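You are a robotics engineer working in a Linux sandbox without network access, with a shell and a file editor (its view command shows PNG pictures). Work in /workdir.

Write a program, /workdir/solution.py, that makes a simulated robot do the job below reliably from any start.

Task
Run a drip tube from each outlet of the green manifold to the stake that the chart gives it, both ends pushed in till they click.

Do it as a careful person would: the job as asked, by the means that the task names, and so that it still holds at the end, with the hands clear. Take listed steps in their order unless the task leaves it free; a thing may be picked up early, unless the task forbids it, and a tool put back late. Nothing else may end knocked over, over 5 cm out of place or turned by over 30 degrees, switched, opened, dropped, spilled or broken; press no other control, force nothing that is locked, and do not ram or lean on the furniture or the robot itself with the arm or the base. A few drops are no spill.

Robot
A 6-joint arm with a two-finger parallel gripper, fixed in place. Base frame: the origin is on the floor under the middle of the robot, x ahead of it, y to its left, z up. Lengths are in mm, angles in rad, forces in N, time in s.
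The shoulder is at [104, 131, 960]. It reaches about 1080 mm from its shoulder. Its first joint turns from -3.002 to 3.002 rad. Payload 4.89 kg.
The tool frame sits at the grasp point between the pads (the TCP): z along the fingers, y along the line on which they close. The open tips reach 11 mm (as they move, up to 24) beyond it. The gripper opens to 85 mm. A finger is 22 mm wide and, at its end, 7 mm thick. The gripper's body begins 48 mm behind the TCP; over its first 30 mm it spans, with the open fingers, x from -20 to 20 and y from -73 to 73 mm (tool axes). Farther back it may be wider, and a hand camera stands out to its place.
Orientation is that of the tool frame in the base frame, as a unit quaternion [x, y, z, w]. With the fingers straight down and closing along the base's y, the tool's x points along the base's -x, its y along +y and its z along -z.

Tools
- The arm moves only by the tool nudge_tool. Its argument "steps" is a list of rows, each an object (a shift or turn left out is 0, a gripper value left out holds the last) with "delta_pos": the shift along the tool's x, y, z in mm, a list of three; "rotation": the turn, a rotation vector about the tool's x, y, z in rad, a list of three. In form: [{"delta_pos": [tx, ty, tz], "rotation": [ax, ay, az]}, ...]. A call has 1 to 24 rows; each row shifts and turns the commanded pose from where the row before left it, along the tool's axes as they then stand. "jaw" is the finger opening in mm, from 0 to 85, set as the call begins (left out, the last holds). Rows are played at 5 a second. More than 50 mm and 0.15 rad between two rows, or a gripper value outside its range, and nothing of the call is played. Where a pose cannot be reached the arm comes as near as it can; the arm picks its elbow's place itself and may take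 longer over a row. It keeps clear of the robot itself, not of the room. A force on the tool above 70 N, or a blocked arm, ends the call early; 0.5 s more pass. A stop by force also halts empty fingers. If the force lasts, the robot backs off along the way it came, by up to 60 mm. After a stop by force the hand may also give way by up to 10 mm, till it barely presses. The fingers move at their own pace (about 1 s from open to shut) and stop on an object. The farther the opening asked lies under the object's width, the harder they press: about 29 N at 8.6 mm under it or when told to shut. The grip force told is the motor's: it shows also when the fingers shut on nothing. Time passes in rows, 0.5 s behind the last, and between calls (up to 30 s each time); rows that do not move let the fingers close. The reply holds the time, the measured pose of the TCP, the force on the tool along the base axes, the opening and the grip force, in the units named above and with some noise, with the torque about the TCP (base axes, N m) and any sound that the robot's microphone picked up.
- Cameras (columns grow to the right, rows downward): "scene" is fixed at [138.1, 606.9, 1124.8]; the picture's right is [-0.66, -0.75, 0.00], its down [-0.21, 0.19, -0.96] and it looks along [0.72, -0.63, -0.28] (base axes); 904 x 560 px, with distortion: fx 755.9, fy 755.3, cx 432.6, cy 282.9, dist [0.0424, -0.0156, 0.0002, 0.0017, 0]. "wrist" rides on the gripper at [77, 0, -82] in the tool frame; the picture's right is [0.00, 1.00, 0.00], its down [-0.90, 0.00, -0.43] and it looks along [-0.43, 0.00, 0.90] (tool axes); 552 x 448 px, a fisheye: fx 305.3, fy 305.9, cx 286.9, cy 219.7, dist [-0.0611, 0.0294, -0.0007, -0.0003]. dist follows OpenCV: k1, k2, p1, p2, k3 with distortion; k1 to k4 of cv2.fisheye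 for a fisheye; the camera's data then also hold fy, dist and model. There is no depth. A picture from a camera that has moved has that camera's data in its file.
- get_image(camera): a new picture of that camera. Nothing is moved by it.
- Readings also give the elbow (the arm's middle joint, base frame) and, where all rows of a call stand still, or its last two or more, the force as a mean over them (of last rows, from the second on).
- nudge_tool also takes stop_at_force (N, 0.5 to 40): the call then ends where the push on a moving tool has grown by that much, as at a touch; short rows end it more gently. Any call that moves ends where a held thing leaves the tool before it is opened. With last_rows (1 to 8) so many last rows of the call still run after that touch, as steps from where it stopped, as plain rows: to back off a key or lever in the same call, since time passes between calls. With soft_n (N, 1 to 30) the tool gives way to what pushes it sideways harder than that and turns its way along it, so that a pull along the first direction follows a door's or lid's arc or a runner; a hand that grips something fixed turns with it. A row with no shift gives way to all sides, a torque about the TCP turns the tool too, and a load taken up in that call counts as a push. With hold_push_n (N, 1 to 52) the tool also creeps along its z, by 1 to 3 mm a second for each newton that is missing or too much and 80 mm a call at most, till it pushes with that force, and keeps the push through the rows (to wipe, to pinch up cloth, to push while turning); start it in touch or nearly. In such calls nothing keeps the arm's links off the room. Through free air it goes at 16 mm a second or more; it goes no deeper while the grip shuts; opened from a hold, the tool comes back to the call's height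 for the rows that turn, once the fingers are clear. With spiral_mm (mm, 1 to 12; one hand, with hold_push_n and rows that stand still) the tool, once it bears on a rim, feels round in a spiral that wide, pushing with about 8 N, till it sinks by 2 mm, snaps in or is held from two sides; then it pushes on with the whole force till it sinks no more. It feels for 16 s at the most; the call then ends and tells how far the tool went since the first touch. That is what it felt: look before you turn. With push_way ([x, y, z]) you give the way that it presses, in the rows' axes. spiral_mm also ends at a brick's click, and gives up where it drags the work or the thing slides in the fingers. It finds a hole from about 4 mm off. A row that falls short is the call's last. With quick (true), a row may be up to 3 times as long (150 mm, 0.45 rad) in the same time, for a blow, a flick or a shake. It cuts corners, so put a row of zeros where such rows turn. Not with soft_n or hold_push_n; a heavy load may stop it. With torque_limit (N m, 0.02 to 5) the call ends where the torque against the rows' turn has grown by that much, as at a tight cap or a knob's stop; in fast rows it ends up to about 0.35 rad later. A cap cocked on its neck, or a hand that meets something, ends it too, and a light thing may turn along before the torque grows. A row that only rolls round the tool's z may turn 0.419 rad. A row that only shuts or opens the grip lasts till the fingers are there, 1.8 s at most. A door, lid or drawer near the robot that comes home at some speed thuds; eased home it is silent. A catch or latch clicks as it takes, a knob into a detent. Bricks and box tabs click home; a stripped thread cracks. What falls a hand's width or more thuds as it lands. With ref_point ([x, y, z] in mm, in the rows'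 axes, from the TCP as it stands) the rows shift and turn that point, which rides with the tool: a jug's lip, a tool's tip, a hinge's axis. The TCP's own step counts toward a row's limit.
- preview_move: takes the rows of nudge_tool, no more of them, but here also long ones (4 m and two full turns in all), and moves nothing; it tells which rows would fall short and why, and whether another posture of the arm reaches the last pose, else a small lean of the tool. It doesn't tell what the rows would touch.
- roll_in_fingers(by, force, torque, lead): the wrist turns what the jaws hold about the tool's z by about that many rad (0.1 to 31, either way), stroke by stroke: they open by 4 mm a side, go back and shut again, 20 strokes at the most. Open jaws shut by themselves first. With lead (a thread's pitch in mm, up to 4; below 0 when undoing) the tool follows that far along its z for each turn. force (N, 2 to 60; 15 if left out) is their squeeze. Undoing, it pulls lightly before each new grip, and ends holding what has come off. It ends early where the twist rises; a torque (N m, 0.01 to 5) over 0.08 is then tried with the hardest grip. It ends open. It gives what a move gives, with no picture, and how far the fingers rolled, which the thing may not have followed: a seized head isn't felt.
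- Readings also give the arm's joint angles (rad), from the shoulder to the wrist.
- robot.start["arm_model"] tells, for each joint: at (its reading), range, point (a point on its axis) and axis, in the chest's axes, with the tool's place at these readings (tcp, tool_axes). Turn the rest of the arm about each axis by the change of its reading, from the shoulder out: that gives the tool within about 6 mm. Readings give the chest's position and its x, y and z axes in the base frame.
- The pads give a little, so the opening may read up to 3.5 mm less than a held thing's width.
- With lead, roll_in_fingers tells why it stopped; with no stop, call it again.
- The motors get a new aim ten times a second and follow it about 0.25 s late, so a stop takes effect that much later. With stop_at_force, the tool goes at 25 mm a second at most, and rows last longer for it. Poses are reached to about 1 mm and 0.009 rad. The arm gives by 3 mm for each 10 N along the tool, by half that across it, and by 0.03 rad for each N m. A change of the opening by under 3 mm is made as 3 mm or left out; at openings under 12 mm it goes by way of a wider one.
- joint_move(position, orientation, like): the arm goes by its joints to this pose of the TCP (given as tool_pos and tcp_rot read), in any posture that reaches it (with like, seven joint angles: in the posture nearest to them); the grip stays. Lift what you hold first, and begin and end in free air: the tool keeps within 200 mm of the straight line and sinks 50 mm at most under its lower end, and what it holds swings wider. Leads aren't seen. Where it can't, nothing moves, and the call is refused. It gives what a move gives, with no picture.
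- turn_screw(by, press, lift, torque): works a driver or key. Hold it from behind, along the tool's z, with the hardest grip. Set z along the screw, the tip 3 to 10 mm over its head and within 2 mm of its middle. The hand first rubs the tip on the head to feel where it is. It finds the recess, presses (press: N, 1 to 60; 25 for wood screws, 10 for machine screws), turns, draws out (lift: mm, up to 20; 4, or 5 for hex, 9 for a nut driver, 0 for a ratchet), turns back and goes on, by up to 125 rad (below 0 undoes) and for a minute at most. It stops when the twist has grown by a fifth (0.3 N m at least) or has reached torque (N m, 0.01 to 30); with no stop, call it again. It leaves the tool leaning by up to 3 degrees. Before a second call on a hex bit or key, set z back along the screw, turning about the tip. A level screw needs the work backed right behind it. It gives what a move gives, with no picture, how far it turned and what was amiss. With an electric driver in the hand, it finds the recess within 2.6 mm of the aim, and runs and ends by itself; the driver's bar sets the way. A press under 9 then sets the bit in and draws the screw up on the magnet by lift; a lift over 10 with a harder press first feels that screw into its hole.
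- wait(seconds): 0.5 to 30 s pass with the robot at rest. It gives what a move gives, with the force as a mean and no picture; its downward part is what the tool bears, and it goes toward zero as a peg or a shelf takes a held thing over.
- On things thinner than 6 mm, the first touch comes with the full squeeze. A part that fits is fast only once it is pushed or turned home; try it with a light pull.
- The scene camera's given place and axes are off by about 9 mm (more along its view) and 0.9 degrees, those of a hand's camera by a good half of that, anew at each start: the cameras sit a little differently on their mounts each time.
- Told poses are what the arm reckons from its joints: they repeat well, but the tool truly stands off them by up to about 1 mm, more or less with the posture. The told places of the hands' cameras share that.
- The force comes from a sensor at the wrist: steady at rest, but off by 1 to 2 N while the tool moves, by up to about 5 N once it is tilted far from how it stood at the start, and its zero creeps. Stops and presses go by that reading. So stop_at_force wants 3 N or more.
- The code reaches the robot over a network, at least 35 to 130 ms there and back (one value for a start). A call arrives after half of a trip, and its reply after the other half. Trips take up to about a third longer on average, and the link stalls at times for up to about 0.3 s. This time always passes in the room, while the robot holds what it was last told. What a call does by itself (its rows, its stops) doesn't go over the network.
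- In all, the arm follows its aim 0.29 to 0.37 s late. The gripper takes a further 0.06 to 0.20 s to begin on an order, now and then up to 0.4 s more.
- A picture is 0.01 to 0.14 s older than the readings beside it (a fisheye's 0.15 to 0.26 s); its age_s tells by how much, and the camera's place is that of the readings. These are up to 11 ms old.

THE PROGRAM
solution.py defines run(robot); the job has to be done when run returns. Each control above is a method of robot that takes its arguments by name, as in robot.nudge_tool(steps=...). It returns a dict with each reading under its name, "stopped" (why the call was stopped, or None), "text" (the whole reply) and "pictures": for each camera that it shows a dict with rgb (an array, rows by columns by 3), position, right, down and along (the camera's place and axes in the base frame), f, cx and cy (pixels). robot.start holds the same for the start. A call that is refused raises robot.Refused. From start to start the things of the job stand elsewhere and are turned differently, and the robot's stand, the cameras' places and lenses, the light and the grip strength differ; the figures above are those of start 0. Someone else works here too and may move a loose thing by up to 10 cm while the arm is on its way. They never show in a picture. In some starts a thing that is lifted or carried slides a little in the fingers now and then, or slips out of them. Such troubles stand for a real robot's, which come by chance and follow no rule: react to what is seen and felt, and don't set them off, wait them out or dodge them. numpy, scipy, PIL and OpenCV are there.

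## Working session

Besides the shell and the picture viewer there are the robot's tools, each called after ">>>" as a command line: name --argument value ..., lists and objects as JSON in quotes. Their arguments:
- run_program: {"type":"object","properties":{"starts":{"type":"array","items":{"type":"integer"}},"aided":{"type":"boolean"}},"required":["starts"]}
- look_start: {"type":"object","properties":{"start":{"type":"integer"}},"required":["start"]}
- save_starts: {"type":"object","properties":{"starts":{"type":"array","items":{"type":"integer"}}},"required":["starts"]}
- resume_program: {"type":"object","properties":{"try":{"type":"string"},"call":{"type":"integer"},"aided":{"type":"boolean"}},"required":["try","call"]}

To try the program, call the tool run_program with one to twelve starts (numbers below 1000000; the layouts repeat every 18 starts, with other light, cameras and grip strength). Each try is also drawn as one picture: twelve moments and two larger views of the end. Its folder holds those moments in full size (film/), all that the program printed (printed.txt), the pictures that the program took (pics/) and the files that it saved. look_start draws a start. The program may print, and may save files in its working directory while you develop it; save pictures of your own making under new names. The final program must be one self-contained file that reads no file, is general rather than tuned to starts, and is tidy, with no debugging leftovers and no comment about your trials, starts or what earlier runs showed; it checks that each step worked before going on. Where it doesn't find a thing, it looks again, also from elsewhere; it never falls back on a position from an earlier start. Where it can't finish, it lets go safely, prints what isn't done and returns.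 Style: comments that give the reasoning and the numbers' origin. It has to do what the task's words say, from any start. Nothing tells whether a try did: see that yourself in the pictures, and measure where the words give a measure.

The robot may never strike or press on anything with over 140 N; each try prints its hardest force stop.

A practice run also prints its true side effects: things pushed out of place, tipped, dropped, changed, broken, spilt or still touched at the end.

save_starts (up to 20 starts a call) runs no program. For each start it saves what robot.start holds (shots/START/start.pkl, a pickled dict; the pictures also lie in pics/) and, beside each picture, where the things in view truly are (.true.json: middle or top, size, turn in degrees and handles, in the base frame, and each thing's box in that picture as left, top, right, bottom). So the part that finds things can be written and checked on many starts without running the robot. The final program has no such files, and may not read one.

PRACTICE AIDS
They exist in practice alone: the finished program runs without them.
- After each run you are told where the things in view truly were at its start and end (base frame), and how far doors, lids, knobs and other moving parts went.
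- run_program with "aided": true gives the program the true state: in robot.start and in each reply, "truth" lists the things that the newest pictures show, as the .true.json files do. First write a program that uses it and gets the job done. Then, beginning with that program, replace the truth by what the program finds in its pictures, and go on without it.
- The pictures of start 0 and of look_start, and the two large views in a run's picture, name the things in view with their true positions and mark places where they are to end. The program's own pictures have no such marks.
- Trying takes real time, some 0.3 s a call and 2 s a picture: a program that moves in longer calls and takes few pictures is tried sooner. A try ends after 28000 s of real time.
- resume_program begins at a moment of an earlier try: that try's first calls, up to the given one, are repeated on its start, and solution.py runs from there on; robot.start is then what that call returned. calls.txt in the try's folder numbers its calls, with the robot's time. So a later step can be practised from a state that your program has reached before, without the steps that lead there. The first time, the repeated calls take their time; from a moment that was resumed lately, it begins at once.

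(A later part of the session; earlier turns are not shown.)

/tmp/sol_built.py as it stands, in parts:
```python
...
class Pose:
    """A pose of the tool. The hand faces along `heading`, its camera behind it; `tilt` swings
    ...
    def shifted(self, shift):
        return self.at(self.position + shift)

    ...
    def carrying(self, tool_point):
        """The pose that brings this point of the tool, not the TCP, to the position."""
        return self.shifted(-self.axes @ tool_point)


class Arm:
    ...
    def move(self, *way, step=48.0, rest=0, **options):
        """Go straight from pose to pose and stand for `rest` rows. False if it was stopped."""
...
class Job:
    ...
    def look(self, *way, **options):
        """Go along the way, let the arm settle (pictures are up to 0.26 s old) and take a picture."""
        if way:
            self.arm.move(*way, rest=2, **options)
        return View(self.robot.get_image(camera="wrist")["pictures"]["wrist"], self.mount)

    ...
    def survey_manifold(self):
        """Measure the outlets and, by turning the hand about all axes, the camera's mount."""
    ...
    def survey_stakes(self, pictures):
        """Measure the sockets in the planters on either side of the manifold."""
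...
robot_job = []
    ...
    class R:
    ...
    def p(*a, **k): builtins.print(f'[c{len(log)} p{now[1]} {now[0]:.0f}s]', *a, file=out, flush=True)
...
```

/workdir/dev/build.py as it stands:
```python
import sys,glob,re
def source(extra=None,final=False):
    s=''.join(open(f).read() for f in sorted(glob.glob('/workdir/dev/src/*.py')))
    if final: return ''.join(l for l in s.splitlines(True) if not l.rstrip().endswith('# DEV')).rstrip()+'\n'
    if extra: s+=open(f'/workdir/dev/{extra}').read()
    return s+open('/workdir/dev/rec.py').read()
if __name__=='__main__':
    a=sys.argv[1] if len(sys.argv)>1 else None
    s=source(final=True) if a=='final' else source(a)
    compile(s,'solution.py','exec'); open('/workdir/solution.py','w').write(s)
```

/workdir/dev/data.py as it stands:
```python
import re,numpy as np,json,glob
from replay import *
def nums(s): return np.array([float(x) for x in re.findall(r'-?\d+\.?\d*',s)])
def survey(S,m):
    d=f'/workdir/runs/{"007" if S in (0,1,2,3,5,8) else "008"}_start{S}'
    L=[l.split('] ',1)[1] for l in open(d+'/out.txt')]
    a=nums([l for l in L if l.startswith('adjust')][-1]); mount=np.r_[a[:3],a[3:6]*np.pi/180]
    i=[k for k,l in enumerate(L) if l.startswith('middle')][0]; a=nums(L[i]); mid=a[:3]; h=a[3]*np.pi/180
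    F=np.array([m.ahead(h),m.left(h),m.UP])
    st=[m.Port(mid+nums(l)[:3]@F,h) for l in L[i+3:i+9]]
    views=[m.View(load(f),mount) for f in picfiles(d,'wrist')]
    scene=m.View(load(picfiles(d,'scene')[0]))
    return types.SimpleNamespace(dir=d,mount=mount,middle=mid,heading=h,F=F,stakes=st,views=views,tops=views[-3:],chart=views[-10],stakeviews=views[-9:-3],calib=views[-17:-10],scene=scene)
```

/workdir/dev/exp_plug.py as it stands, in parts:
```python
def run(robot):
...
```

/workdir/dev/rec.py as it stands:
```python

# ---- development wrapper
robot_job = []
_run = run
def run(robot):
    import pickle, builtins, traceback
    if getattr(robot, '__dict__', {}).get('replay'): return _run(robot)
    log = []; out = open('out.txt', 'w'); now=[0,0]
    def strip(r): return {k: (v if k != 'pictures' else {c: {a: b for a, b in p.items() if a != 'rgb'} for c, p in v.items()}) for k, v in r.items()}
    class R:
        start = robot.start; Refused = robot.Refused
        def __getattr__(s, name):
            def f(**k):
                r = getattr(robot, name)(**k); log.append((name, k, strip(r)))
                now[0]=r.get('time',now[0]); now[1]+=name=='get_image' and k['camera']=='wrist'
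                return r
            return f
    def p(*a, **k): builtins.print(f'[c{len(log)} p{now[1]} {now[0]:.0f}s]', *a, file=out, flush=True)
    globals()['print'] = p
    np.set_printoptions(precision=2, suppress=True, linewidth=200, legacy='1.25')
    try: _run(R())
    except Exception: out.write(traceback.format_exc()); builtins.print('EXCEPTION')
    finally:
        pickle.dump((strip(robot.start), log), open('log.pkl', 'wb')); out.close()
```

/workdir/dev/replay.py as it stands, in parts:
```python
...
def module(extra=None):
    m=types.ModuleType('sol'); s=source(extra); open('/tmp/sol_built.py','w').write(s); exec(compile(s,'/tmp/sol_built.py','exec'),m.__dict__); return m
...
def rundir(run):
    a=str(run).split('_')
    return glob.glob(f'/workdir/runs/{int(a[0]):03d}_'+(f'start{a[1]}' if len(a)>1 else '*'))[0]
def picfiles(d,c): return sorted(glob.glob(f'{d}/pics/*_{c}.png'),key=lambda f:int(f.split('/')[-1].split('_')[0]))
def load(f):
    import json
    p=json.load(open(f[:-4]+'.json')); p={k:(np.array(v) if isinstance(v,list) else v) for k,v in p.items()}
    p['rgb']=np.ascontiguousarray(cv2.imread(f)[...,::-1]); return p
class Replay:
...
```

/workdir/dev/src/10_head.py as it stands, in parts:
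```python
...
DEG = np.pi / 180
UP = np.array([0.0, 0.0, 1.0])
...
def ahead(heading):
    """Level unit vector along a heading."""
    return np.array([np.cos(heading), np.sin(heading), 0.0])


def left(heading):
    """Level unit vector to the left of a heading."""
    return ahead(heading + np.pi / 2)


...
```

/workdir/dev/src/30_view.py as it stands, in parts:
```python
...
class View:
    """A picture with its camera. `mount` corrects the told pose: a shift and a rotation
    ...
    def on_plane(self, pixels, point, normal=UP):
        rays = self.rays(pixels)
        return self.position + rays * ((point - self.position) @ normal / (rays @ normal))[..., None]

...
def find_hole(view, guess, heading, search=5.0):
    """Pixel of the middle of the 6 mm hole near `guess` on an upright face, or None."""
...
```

View /tmp/wrist.png

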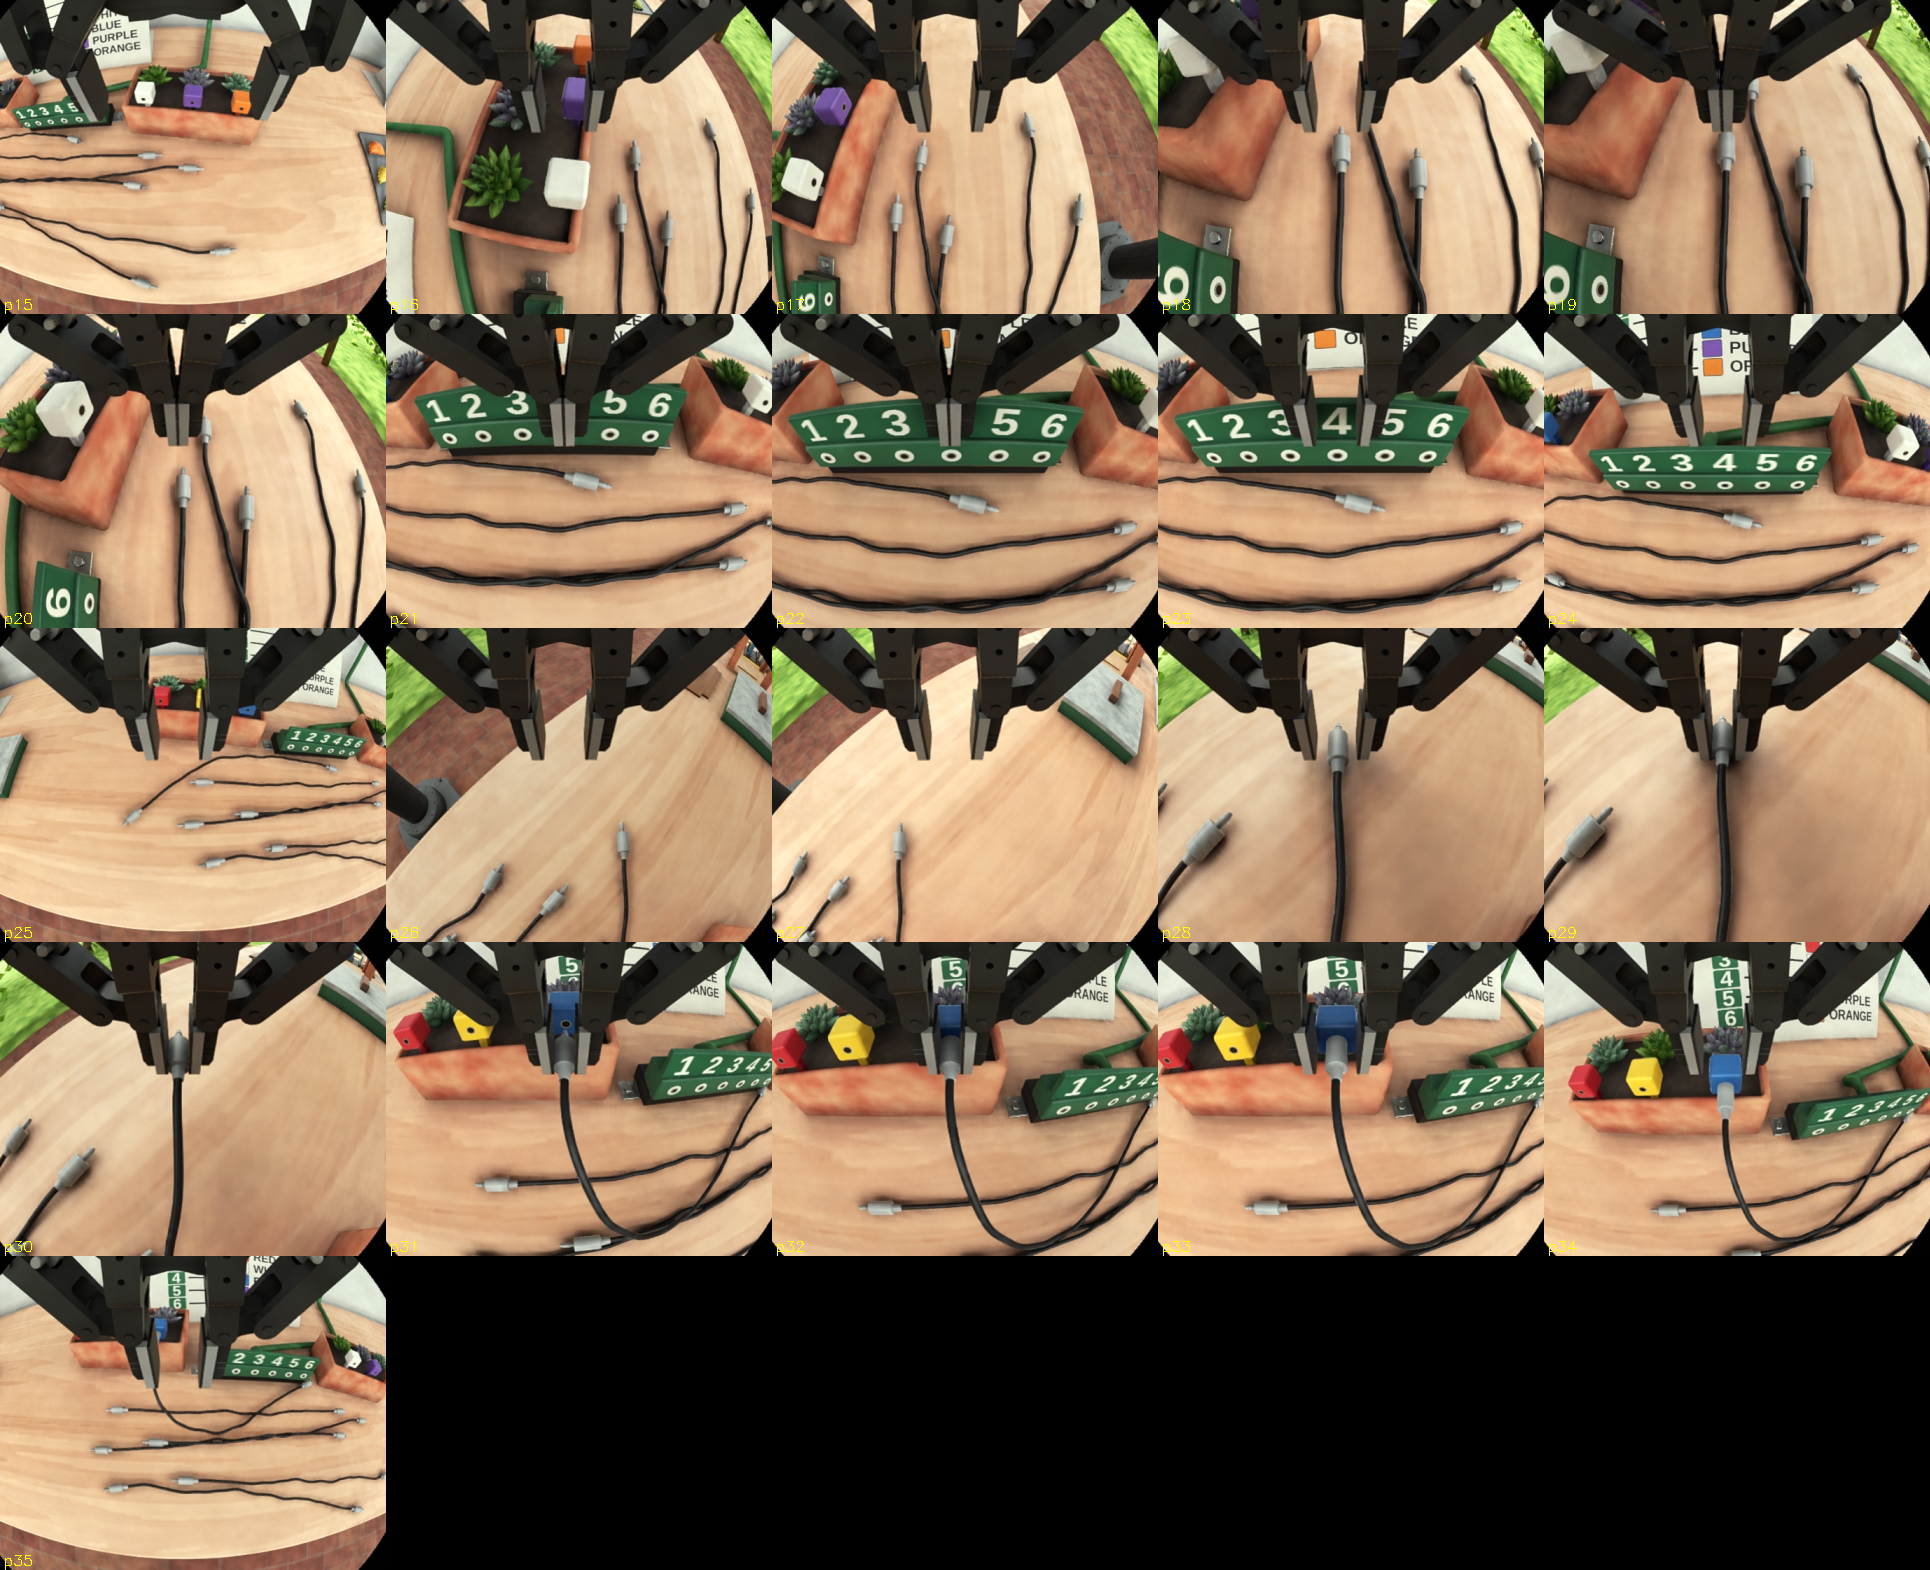

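```bash
cd /workdir/dev; cat > /tmp/t2.py <<'EOF'
import sys,time; sys.path.insert(0,'/workdir/dev')
from data import *
m=module('exp_plug.py')
st,log=pickle.load(open(rundir(9)+'/log.pkl','rb'))
print(log[88][2]['text']); print(log[88][2].keys()); print(log[34][2]['text'][:600])
try: m.run(Replay(9,29))
except End: pass
job=m.robot_job[0]
fs=picfiles(rundir(9),'wrist')
for k in (31,32,34):
    v=m.View(load(fs[k]),job.mount)
    for s in job.stakes[:3]+job.outlets[:1]:
        px=m.find_hole(v,s.position,s.heading,7)
        if px is not None: print(k,s.position,v.on_plane(px,s.position)-s.position)
ims=[cv2.resize(cv2.imread(fs[k])[::-1,::-1][70:230,190:320],None,fx=3,fy=3,interpolation=cv2.INTER_CUBIC) for k in (28,29,31,32,33)]
cv2.imwrite('/tmp/o.png',np.hstack(ims))
EOF
python3 /tmp/t2.py
```

```text
time: 110.7
tool_pos: [914.3, 236.6, 857.5]
tcp_rot: [0.045, 0.998, -0.002, 0.049]
contact_force: [-9.9, -1.8, 1.9]
mean force: [-10.1, -1.69, 1.85]
wrist_torque: [0.06, -0.03, -0.04]
opening: 12.8
grip_force: 28.9
joint angles: [0.124, 1.059, 0.0, 0.716, 1.869, 1.592, 0.215]
elbow: [427.1, 53.0, 1168.1]
joints allow a turn about the tool's z of: [2.793, -3.142]
chest position: [-0.4, -0.1, 959.9]
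chest axes: [[1.0, 0.0, 0.0003], [0.0, 1.0, 0.0], [-0.0003, 0.0, 1.0]]
heard: snap
stops so far: 2, the hardest at 86 N
dict_keys(['stopped', 'text', 'time', 'tool_pos', 'tcp_rot', 'contact_force', 'mean force', 'wrist_torque', 'opening', 'grip_force', 'joint angles', 'elbow', "joints allow a turn about the tool's z of", 'chest position', 'chest axes', 'heard', 'stops so far', 'pictures'])
time: 45.3
tool_pos: [859.4, -148.7, 810.4]
tcp_rot: [0.692, 0.72, -0.035, 0.038]
contact_force: [-0.7, -0.6, -0.4]
wrist_torque: [0.07, -0.1, 0.01]
opening: 23.5
grip_force: 0.1
joint angles: [-0.321, 0.932, 0.0, 1.077, 2.046, 1.667, 1.21]
elbow: [386.0, -100.9, 1214.1]
joints allow a turn about the tool's z of: [1.745, -4.189]
chest position: [-0.1, -0.1, 959.9]
chest axes: [[1.0, 0.0, 0.0], [0.0, 1.0, 0.0], [0.0, 0.0, 1.0]]
stops so far: 1, the hardest at 86 N
stopped in row 4: the force on the tool passed its limit at 86 N (the readings are from after the stop); the commanded pose is now t
rows seen 7
adjust [-1.42 -0.25  0.73] [-0.21 -0.65 -0.46] [6, 3, 6, 6, 6, 3, 6] 0.55 0.18
adjust [-1.42 -0.25  0.73] [-0.21 -0.65 -0.46] [6, 3, 6, 6, 6, 3, 6] 0.55 0.18
adjust [-1.54 -0.34 -0.14] [-0.21 -0.6   0.22] [8, 4, 6, 8, 8, 3, 7, 4, 5, 3, 4, 3, 4] 0.78 0.2
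31 [941.93 378.53 838.24] [ 2.69 -0.93  0.  ]
31 [935.58 306.94 838.31] [ 2.02 -0.81  0.  ]
31 [929.76 235.16 838.06] [ 1.14 -0.48  0.  ]
31 [908.64 133.26 776.03] [ 0.15 -0.22  0.  ]
32 [941.93 378.53 838.24] [ 2.12 -0.66  0.  ]
32 [935.58 306.94 838.31] [ 3.21 -0.96  0.  ]
32 [908.64 133.26 776.03] [0.43 0.12 0.  ]
34 [941.93 378.53 838.24] [ 1.62 -0.99  0.  ]
34 [935.58 306.94 838.31] [ 2.71 -1.23  0.  ]
34 [908.64 133.26 776.03] [-0.03  0.    0.  ]
```

View /tmp/o.png

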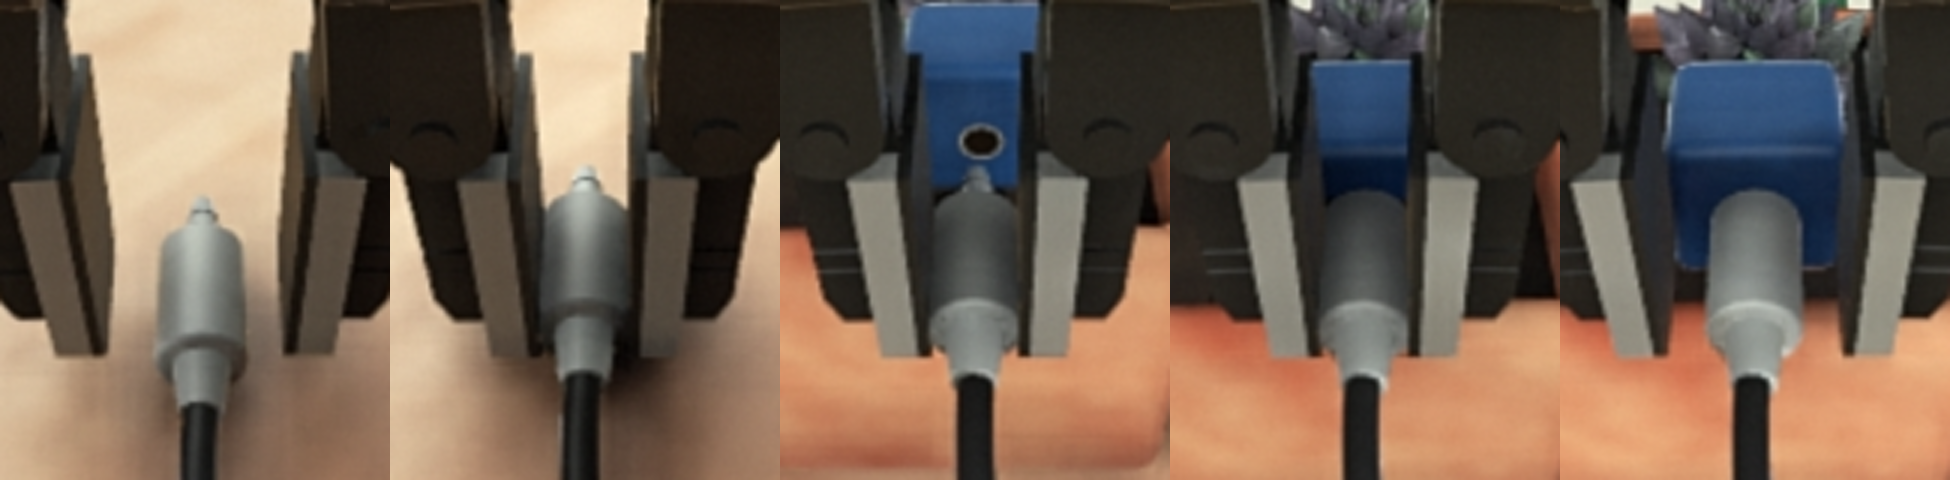

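```bash
cd /workdir/dev; cat > /tmp/t2.py <<'EOF'
import sys,time; sys.path.insert(0,'/workdir/dev')
from data import *
m=module('exp_plug.py')
st,log=pickle.load(open(rundir(9)+'/log.pkl','rb'))
try: m.run(Replay(9,29))
except End: pass
job=m.robot_job[0]
fs=picfiles(rundir(9),'wrist')
for k in list(range(2,16))+[21,22,24,25,31,32,33,34,35]:
    v=m.View(load(fs[k]),job.mount); o=''
    for n,s in zip('RYB16WPO',job.stakes[:3]+job.outlets[::5]+job.stakes[3:]):
        px=m.find_hole(v,s.position,s.heading,7)
        if px is not None: o+=f' {n}{(v.on_plane(px,s.position,m.ahead(s.heading))-s.position)[1:].round(1)}'
    print(k,v.position.round(),o)
for i in (77,78,79,80): print(log[i][0],log[i][2].get('tool_pos'),log[i][2].get('time'),log[i][2].get('chest position'),[ (p['position'],p.get('age_s')) for p in log[i][2]['pictures'].values()])
EOF
python3 /tmp/t2.py | tail -n +5
```

```text
2 [680.  41. 964.]  Y[-0.8  0.2] B[-0.   0.1] 1[-0.1  0.1] 6[-0.1  0. ] W[-0.1 -0. ] P[0.1 0.1] O[-1.3  0.4]
3 [797. -58. 958.]  1[ 0.4 -0.1] 6[0.1 0.2] W[0.  0.1]
4 [743. 105. 923.]  1[0.1 0.1] 6[-0.1 -0.2] W[-0.3 -0.2] P[-0.1 -0.1]
5 [723.  36. 869.]  Y[-0.9 -0.5] B[ 0.1 -0.3] 1[ 0.1 -0.2] 6[-0.  -0.4] W[-0.2 -0.2]
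6 [750. -30. 921.]  Y[-1.1  0. ] B[0.1 0.2] 1[0.2 0.2] 6[0.2 0.4] W[0.4 0.6]
7 [785. 140. 958.]  1[-0.  0.] 6[-0.2 -0.3]
8 [790.  40. 934.]  B[-0.5  0.4] 1[-0.3  0.2] 6[-0.3  0.1] W[-0.4  0.2]
9 [696. 299. 978.]  R[-0.7  0.1] Y[-0.6  0.2] B[-0.4  0.1] 1[-0.4 -0. ] 6[-0.4 -0.4]
10 [765. 236. 963.]  R[ 0.1 -0.1] Y[ 0.1 -0. ] B[ 0.3 -0.1] 1[ 0.1 -0.3]
11 [759. 366. 963.]  R[ 0.1 -0. ] Y[ 0.1 -0.1] B[-0.1 -0.3] 1[-0.7 -0.9]
12 [ 716. -232.  978.]  6[0. 0.] W[ 0.4 -0.1] P[ 0.4 -0.1] O[0.1 0.1]
13 [ 785. -294.  963.]  6[-0.5  0.1] W[-0.1  0. ] P[-0.1  0.2] O[-0.  -0.1]
14 [ 779. -163.  963.]  6[ 0.1 -0.3] W[-0.1 -0.2] P[-0.1 -0.1] O[-1.3 -0.3]
15 [ 694. -217. 1070.]  1[ 0.2 -0.8] W[-0.2 -0.7] P[-0.3 -0.6] O[-0.7 -0.7]
21 [796.  19. 905.]  1[-0.1  0.6] 6[0.1 0.5]
22 [819.  20. 906.]  1[-0.   0.4] 6[0.4 0.5]
24 [816.  20. 955.]  1[0.2 0.3] 6[0.3 0.5]
25 [ 674.  333. 1070.]  R[-0.1 -0.3] B[-0.3 -0.6] 1[-0.9 -1.2]
31 [813. 243. 929.]  R[-4.   2.1] Y[-1.9  1.6] B[-0.4  0.9] 1[-0.1  0.2]
32 [835. 240. 931.]  R[-3.7  2.1] Y[-3.2  3.1] 1[0.8 1. ]
33 [835. 240. 931.]  R[-3.8  2.1] Y[-3.2  3.1] 1[0.7 1. ]
34 [832. 242. 980.]  R[-3.3  2.4] Y[-3.  4.] 1[-0.  -0.1]
35 [ 680.  183. 1070.]  6[-0.3 -0.3]
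get_image None None None [(array([839.2, 355.8, 875.5]), 0.214)]
nudge_tool [897.1, 237.8, 856.8] 99.5 [-0.1, -0.1, 959.9] []
get_image None None None [(array([813.2, 244.7, 929.4]), 0.208)]
nudge_tool [900.0, 237.8, 856.2] 100.8 [-0.1, -0.1, 959.9] []
```

```bash
cd /workdir/dev; cat > /tmp/t3.py <<'EOF'
import sys,time; sys.path.insert(0,'/workdir/dev')
from data import *
from scipy.spatial.transform import Rotation as R
m=module('exp_plug.py')
st,log=pickle.load(open(rundir(9)+'/log.pkl','rb'))
last=st;k=0
for n,a,r in log:
    if n=='get_image' and a['camera']=='wrist':
        k+=1;p=r['pictures']['wrist']; A=R.from_quat(last['tcp_rot']).as_matrix()
        C=np.array([p['right'],p['down'],p['along']]).T
        M=R.from_matrix(A.T@C)
        if k==1: M0=M; print(p)
        print(k,(np.array(p['position'])-last['tool_pos'])@A,np.degrees((M*M0.inv()).as_rotvec()),last['joint angles'])
    elif n!='get_image': last=r
EOF
python3 /tmp/t3.py
```

```text
{'position': array([ 478.5,  -15.5, 1126.2]), 'right': array([0.03, 1.  , 0.  ]), 'down': array([ 0.68, -0.02,  0.73]), 'along': array([ 0.73, -0.02, -0.68]), 'f': 305.3, 'cx': 286.9, 'cy': 219.7, 'fy': 305.9, 'dist': array([-0.06,  0.03, -0.  , -0.  ]), 'model': 'fisheye', 'age_s': 0.209}
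1 [ 76.34  -0.94 -81.46] [0. 0. 0.] [-0.353, -0.141, 0.0, 2.004, 2.224, 1.454, -0.295]
2 [ 76.32  -0.85 -81.46] [-0.04  0.09 -0.03] [-0.147, 0.497, 0.0, 1.709, 2.634, 1.496, -0.162]
3 [ 76.38  -0.71 -81.58] [ 0.03  0.04 -0.02] [-0.222, 0.749, 0.0, 1.225, 2.128, 1.358, -0.939]
4 [ 76.36  -0.91 -81.43] [ 0.02  0.09 -0.01] [0.07, 0.756, 0.0, 1.419, 2.55, 1.986, -0.136]
5 [ 76.89  -0.92 -81.17] [-0.03  0.01  0.1 ] [-0.157, 0.712, 0.0, 1.726, 3.094, 1.445, -0.164]
6 [ 76.13  -0.34 -81.35] [0.04 0.16 0.  ] [-0.33, 0.721, 0.0, 1.436, 2.354, 1.054, -0.248]
7 [ 76.45  -0.75 -81.11] [ 0.08  0.16 -0.01] [-0.016, 0.761, 0.0, 1.218, 2.192, 1.726, 0.625]
8 [ 76.54  -1.07 -81.7 ] [-0.    0.11  0.03] [-0.117, 0.812, 0.0, 1.197, 2.215, 1.536, -0.155]
9 [ 76.36  -0.56 -81.56] [0.04 0.14 0.02] [0.253, 0.634, 0.0, 1.463, 2.611, 1.677, 0.192]
10 [ 76.32  -0.57 -81.52] [0.01 0.1  0.07] [0.145, 0.747, 0.0, 1.276, 2.438, 1.435, -0.3]
11 [ 77.02  -0.76 -81.29] [ 0.02 -0.01  0.04] [0.312, 0.845, 0.0, 1.075, 2.26, 1.848, 0.667]
12 [ 76.39  -0.69 -81.33] [-0.03  0.09  0.04] [-0.543, 0.602, 0.0, 1.499, 2.553, 1.292, -0.513]
13 [ 76.71  -0.9  -81.33] [ 0.05 -0.01  0.  ] [-0.553, 0.805, 0.0, 1.121, 2.159, 1.201, -0.984]
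14 [ 76.67  -0.58 -81.35] [-0.    0.    0.09] [-0.403, 0.738, 0.0, 1.297, 2.475, 1.566, -0.002]
15 [ 76.57  -0.71 -81.1 ] [-0.01  0.07  0.02] [-0.471, 0.614, 0.0, 1.152, 1.766, 1.573, -0.508]
16 [ 76.41  -0.59 -81.48] [ 0.02  0.08 -0.01] [-0.367, 1.093, 0.0, 0.548, 1.637, 1.571, 1.159]
17 [ 76.62  -0.65 -81.49] [ 0.13  0.04 -0.02] [-0.429, 0.74, 0.0, 1.211, 1.948, 1.571, 1.094]
18 [ 75.66  -0.27 -80.77] [0.23 0.15 0.12] [-0.321, 0.939, 0.0, 1.089, 2.075, 1.665, 1.21]
19 [ 76.61  -0.63 -81.48] [0.1  0.09 0.11] [-0.323, 0.942, 0.0, 1.093, 2.08, 1.665, 1.208]
20 [ 76.61  -0.53 -81.48] [0.08 0.1  0.08] [-0.323, 0.897, 0.0, 1.066, 2.009, 1.665, 1.208]
21 [ 76.28  -0.81 -81.49] [0.01 0.1  0.11] [-0.14, 0.89, 0.0, 1.114, 2.105, 1.555, -0.173]
22 [ 76.73  -0.57 -81.19] [0.04 0.02 0.02] [-0.134, 0.951, 0.0, 0.993, 2.035, 1.557, -0.168]
23 [ 76.67  -0.47 -81.22] [ 0.05 -0.02  0.03] [-0.134, 0.951, 0.0, 0.993, 2.033, 1.557, -0.168]
24 [ 76.63  -0.66 -81.39] [0.02 0.07 0.04] [-0.134, 0.89, 0.0, 0.977, 1.97, 1.555, -0.168]
25 [ 76.57  -0.79 -81.2 ] [0.06 0.01 0.05] [0.279, 0.686, 0.0, 1.031, 1.719, 1.569, 0.246]
26 [ 76.28  -0.63 -81.38] [ 0.08 -0.04  0.08] [0.379, 0.745, 0.0, 1.199, 1.943, 1.573, -1.965]
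27 [ 76.63  -0.56 -81.58] [ 0.04 -0.07  0.13] [0.433, 1.108, 0.0, 0.515, 1.62, 1.573, -1.911]
28 [ 76.53  -1.14 -81.68] [-0.02 -0.04  0.03] [0.333, 1.049, 0.0, 0.937, 1.941, 1.473, -2.012]
29 [ 76.62  -0.64 -81.59] [-0.02 -0.06  0.02] [0.333, 1.058, 0.0, 0.939, 1.951, 1.473, -2.012]
30 [ 76.59  -0.57 -81.18] [-0.02 -0.05  0.05] [0.333, 1.011, 0.0, 0.918, 1.885, 1.473, -2.012]
31 [ 76.35  -0.32 -80.8 ] [0.11 0.   0.19] [0.127, 1.002, 0.0, 0.831, 1.936, 1.592, 0.216]
32 [ 76.44  -0.41 -81.28] [0.04 0.05 0.11] [0.122, 1.08, 0.0, 0.674, 1.843, 1.592, 0.209]
33 [ 76.33  -0.5  -81.27] [0.04 0.06 0.1 ] [0.122, 1.079, 0.0, 0.675, 1.845, 1.592, 0.209]
34 [ 76.74  -0.42 -81.41] [0.07 0.03 0.1 ] [0.124, 1.037, 0.0, 0.634, 1.773, 1.593, 0.211]
35 [ 76.29  -0.71 -81.3 ] [ 0.11  0.02 -0.08] [0.077, 0.565, 0.0, 1.232, 1.794, 1.571, 0.042]
```

```bash
cd /workdir/dev; cat > exp_back.py <<'EOF'
def run(robot):
    job = Job(robot); arm=job.arm
    robot_job.append(job)
    pictures = job.survey_manifold()
    job.survey_stakes(pictures)
    def rep(name,v):
        o=''
        for n,s in zip('RYB16WPO',job.stakes[:3]+job.outlets[::5]+job.stakes[3:]):
            px=find_hole(v,s.position,s.heading,7)
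            if px is not None: o+=f' {n}{(v.on_plane(px,s.position)-s.position)[:2].round(1)}'
        print(name,o)
    for port in (job.stakes[2],job.stakes[3]):
        p=Pose(port.position-15*ahead(port.heading),port.heading,6*DEG).carrying([-25,0,22])
        arm.move(p.shifted(60*UP),jaw=24)
        rep('top',job.look(p))
        robot.wait(seconds=1); rep('wait',job.look())
        for name,q in (('ccw',Pose(p.position,p.heading-0.5,p.tilt)),('cw',Pose(p.position,p.heading+0.5,p.tilt)),('fromleft',p.shifted(40*left(p.heading))),('fromright',p.shifted(-40*left(p.heading))),('fromback',p.shifted(-40*ahead(p.heading))),('tilt',Pose(p.position,p.heading,p.tilt+0.3))):
            rep(name,job.look(q,p))
            robot.wait(seconds=1); rep('wait',job.look())
        arm.move(p.shifted(60*UP))
EOF
python3 build.py exp_back.py
```

```text
(no output)
```

>>> run_program --starts '[0,4]'

```text
start 0: the program ran to its end; ended at 95 s after 88 calls; force stops 0; side effects: none; picture: runs/010_start0/film.png
truly, at the start (base frame, mm): drip tube middle [715.0, -48.0, 739.0]; tube connector middle [726.0, 183.0, 743.0], turned 9.0 degrees; tube connector middle [700.0, -278.0, 743.0], turned -180.0 degrees; drip tube middle [694.0, 64.0, 739.0]; tube connector middle [706.0, 291.0, 743.0], turned -167.0 degrees; tube connector middle [643.0, -161.0, 743.0], turned -13.0 degrees; drip tube middle [807.0, 2.0, 743.0]; tube connector middle [787.0, 232.0, 743.0], turned -166.0 degrees; tube connector middle [836.0, -226.0, 743.0], turned -2.0 degrees; drip tube middle [880.0, 228.0, 739.0]; tube connector middle [776.0, 421.0, 743.0], turned -145.0 degrees; tube connector middle [888.0, 5.0, 743.0], turned -9.0 degrees; drip tube middle [794.0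, 95.0, 739.0]; tube connector middle [768.0, 325.0, 743.0], turned 19.0 degrees; tube connector middle [801.0, -135.0, 743.0], turned 131.0 degrees; drip tube middle [849.0, 76.0, 739.0]
truly, at the end (base frame, mm): drip tube middle [715.0, -48.0, 739.0]; tube connector middle [726.0, 183.0, 743.0], turned 9.0 degrees; tube connector middle [700.0, -278.0, 743.0], turned -180.0 degrees; drip tube middle [694.0, 64.0, 739.0]; tube connector middle [706.0, 291.0, 743.0], turned -167.0 degrees; tube connector middle [643.0, -161.0, 743.0], turned -13.0 degrees; drip tube middle [807.0, 2.0, 743.0]; tube connector middle [787.0, 232.0, 743.0], turned -166.0 degrees; tube connector middle [836.0, -226.0, 743.0], turned -2.0 degrees; drip tube middle [880.0, 228.0, 739.0]; tube connector middle [776.0, 421.0, 743.0], turned -145.0 degrees; tube connector middle [888.0, 5.0, 743.0], turned -9.0 degrees; drip tube middle [794.0, 95.0, 739.0]; tube connector middle [768.0, 325.0, 743.0], turned 19.0 degrees; tube connector middle [801.0, -135.0, 743.0], turned 131.0 degrees; drip tube middle [849.0, 76.0, 739.0]

start 4: the program ran to its end; ended at 102 s after 88 calls; force stops 0; side effects: none; picture: runs/010_start4/film.png
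truly, at the start (base frame, mm): drip tube middle [721.0, -13.0, 738.0]; tube connector middle [688.0, 211.0, 740.0], turned -155.0 degrees; tube connector middle [673.0, -227.0, 740.0], turned -32.0 degrees; drip tube middle [707.0, 91.0, 736.0]; tube connector middle [730.0, 321.0, 740.0], turned 126.0 degrees; tube connector middle [681.0, -138.0, 740.0], turned 154.0 degrees; drip tube middle [778.0, -48.0, 737.0]; tube connector middle [754.0, 181.0, 740.0], turned 12.0 degrees; tube connector middle [783.0, -275.0, 740.0], turned -161.0 degrees; drip tube middle [905.0, 91.0, 736.0]; tube connector middle [907.0, 322.0, 740.0], turned 159.0 degrees; tube connector middle [902.0, -140.0, 740.0], turned 5.0 degrees; drip tube middle [834.0, -32.0, 738.0]; tube connector middle [887.0, 189.0, 740.0], turned -22.0 degrees; tube connector middle [848.0, -257.0, 740.0], turned -168.0 degrees; drip tube middle [832.0, 135.0, 737.0]
truly, at the end (base frame, mm): drip tube middle [721.0, -13.0, 738.0]; tube connector middle [688.0, 211.0, 740.0], turned -155.0 degrees; tube connector middle [673.0, -227.0, 740.0], turned -32.0 degrees; drip tube middle [707.0, 91.0, 736.0]; tube connector middle [730.0, 321.0, 740.0], turned 126.0 degrees; tube connector middle [681.0, -138.0, 740.0], turned 154.0 degrees; drip tube middle [778.0, -48.0, 737.0]; tube connector middle [754.0, 181.0, 740.0], turned 12.0 degrees; tube connector middle [783.0, -275.0, 740.0], turned -161.0 degrees; drip tube middle [905.0, 91.0, 736.0]; tube connector middle [907.0, 322.0, 740.0], turned 159.0 degrees; tube connector middle [902.0, -140.0, 740.0], turned 5.0 degrees; drip tube middle [834.0, -32.0, 738.0]; tube connector middle [887.0, 189.0, 740.0], turned -22.0 degrees; tube connector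 middle [848.0, -257.0, 740.0], turned -168.0 degrees; drip tube middle [832.0, 135.0, 737.0]
```

```bash
cd /workdir/dev; tail -n +4 ../runs/010_start0/out.txt | cut -c1-200;  tail -n +4 ../runs/010_start4/out.txt | cut -c1-200 | grep -v wait
```

```text
[c28 p14 35s] adjust [-1.44 -0.64 -0.2 ] [-0.26 -0.59  0.21] [8, 4, 6, 8, 8, 3, 7, 4, 5, 3, 4, 3, 5] 0.67 0.17
[c31 p15 40s] top  R[1.1 0.6] B[ 1.  -0.1] 1[ 0.6 -0.4]
[c33 p16 42s] wait  R[0.8 0.3] B[ 0.7 -0. ] 1[ 0.5 -0.3]
[c35 p17 44s] ccw  R[0.8 0.3] B[0.6 0. ] 1[ 0.4 -0.1]
[c37 p18 46s] wait  R[0.6 0.2] B[ 0.6 -0.1] 1[ 0.4 -0.2]
[c39 p19 49s] cw  R[0.7 0.4] B[0.5 0.2] 1[ 0.3 -0. ]
[c41 p20 51s] wait  R[0.7 0.5] B[0.6 0.2] 1[ 0.3 -0. ]
[c43 p21 52s] fromleft  R[2.1 0.9] B[ 2.2 -0.5] 1[ 1.5 -1.4]
[c45 p22 54s] wait  R[0.6 0.3] B[ 0.7 -0. ] 1[ 0.4 -0.3]
[c47 p23 55s] fromright  R[-0.   0.3] B[-0.1  0. ] 1[-0.3 -0.2]
[c49 p24 57s] wait  R[0.7 0.4] B[0.7 0.1] 1[ 0.3 -0.2]
[c51 p25 59s] fromback  R[-0.5 -0.5] B[-0.4  0. ] 1[-0.2  0.1]
[c53 p26 60s] wait  R[0.5 0.3] B[0.5 0.1] 1[ 0.3 -0.1]
[c55 p27 63s] tilt  R[0.9 0.9] B[0.9 0.3] 1[ 0.6 -0. ]
[c57 p28 64s] wait  R[0.7 0.5] B[0.6 0.2] 1[ 0.4 -0.1]
[c61 p29 69s] top  6[0.6 0.2] W[0.6 0.2] P[0.7 0.1] O[0.7 0.1]
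[c63 p30 71s] wait  6[0.5 0.1] W[0.5 0.2] P[0.6 0.1] O[0.6 0.2]
[c65 p31 74s] ccw  6[0.5 0.1] W[0.6 0.1] P[0.7 0. ] O[0.6 0. ]
[c67 p32 76s] wait  6[0.1 0.1] W[0.2 0.2] P[0.3 0. ] O[0.3 0. ]
[c69 p33 78s] cw  6[0. 0.] W[0.2 0.1] P[0.3 0. ] O[0.3 0.1]
[c71 p34 80s] wait  6[0.1 0.1] W[0.2 0.1] P[0.3 0.1] O[0.3 0.1]
[c73 p35 82s] fromleft  6[0.3 0.2] W[0.6 0.2] P[ 0.8 -0. ] O[ 0.9 -0.3]
[c75 p36 83s] wait  6[0.4 0.2] W[0.6 0.1] P[ 0.7 -0.1] O[ 0.7 -0.3]
[c77 p37 85s] fromright  6[0.5 0.1] W[0.7 0.1] P[ 0.8 -0.2] O[ 0.7 -0.4]
[c79 p38 87s] wait  6[0.5 0.1] W[0.7 0.1] P[ 0.8 -0.2] O[ 0.8 -0.4]
[c81 p39 88s] fromback  6[0.2 0. ] W[ 0.3 -0. ] P[ 0.3 -0.1] O[ 0.3 -0. ]
[c83 p40 90s] wait  6[0.2 0.1] W[0.3 0.1] P[ 0.3 -0. ] O[ 0.3 -0. ]
[c85 p41 92s] tilt  6[0.3 0.2] W[0.4 0.1] P[ 0.5 -0. ] O[ 0.5 -0.1]
[c87 p42 94s] wait  6[ 0.2 -0.1] W[ 0.4 -0. ] P[ 0.4 -0.1] O[ 0.4 -0. ]
[c28 p14 37s] adjust [ 0.7   0.77 -3.01] [ 0.06  0.34 -0.23] [7, 4, 7, 9, 6, 3, 7, 4, 5, 3, 4, 3, 5] 0.56 0.16
[c31 p15 44s] top  R[0.1 0.2] B[-0.2 -0. ] 1[-0.4  0. ]
[c35 p17 49s] ccw  R[0.3 0.2] B[-0.2 -0.2] 1[-0.4  0. ]
[c39 p19 54s] cw  R[0.7 0.4] B[ 0.2 -0.2] 1[ 0.  -0.3]
[c43 p21 57s] fromleft  R[0.6 0.5] B[ 0.2 -0.2] 1[-0.1 -0.3]
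[c47 p23 60s] fromright  R[0.7 0.6] B[ 0.2 -0.2] 1[-0.  -0.2]
[c51 p25 64s] fromback  R[0.6 0.3] B[ 0.3 -0.2] 1[ 0.  -0.2]
[c55 p27 68s] tilt  R[-0.2 -0.2] B[-0.4 -0.2] 1[-0.5  0.1]
[c61 p29 75s] top  6[0.1 0.1] W[-0. -0.] O[-0.3  0.2]
[c65 p31 80s] ccw  6[-0.   0.2] W[-0.1  0. ] O[-0.3  0.3]
[c69 p33 85s] cw  6[0.2 0.6] W[0.3 0. ] O[ 0.1 -0.2]
[c73 p35 88s] fromleft  6[0.  0.2] W[-0.1 -0. ] O[-0.3  0.4]
[c77 p37 91s] fromright  6[0.1 0.1] W[ 0.  -0.2] O[-0.3  0.1]
[c81 p39 95s] fromback  6[0.4 0.5] W[ 0.5 -0.1] O[ 0.3 -0.4]
[c85 p41 99s] tilt  6[0.1 0.1] W[ 0.2 -0.2] O[-0.1 -0.1]
```

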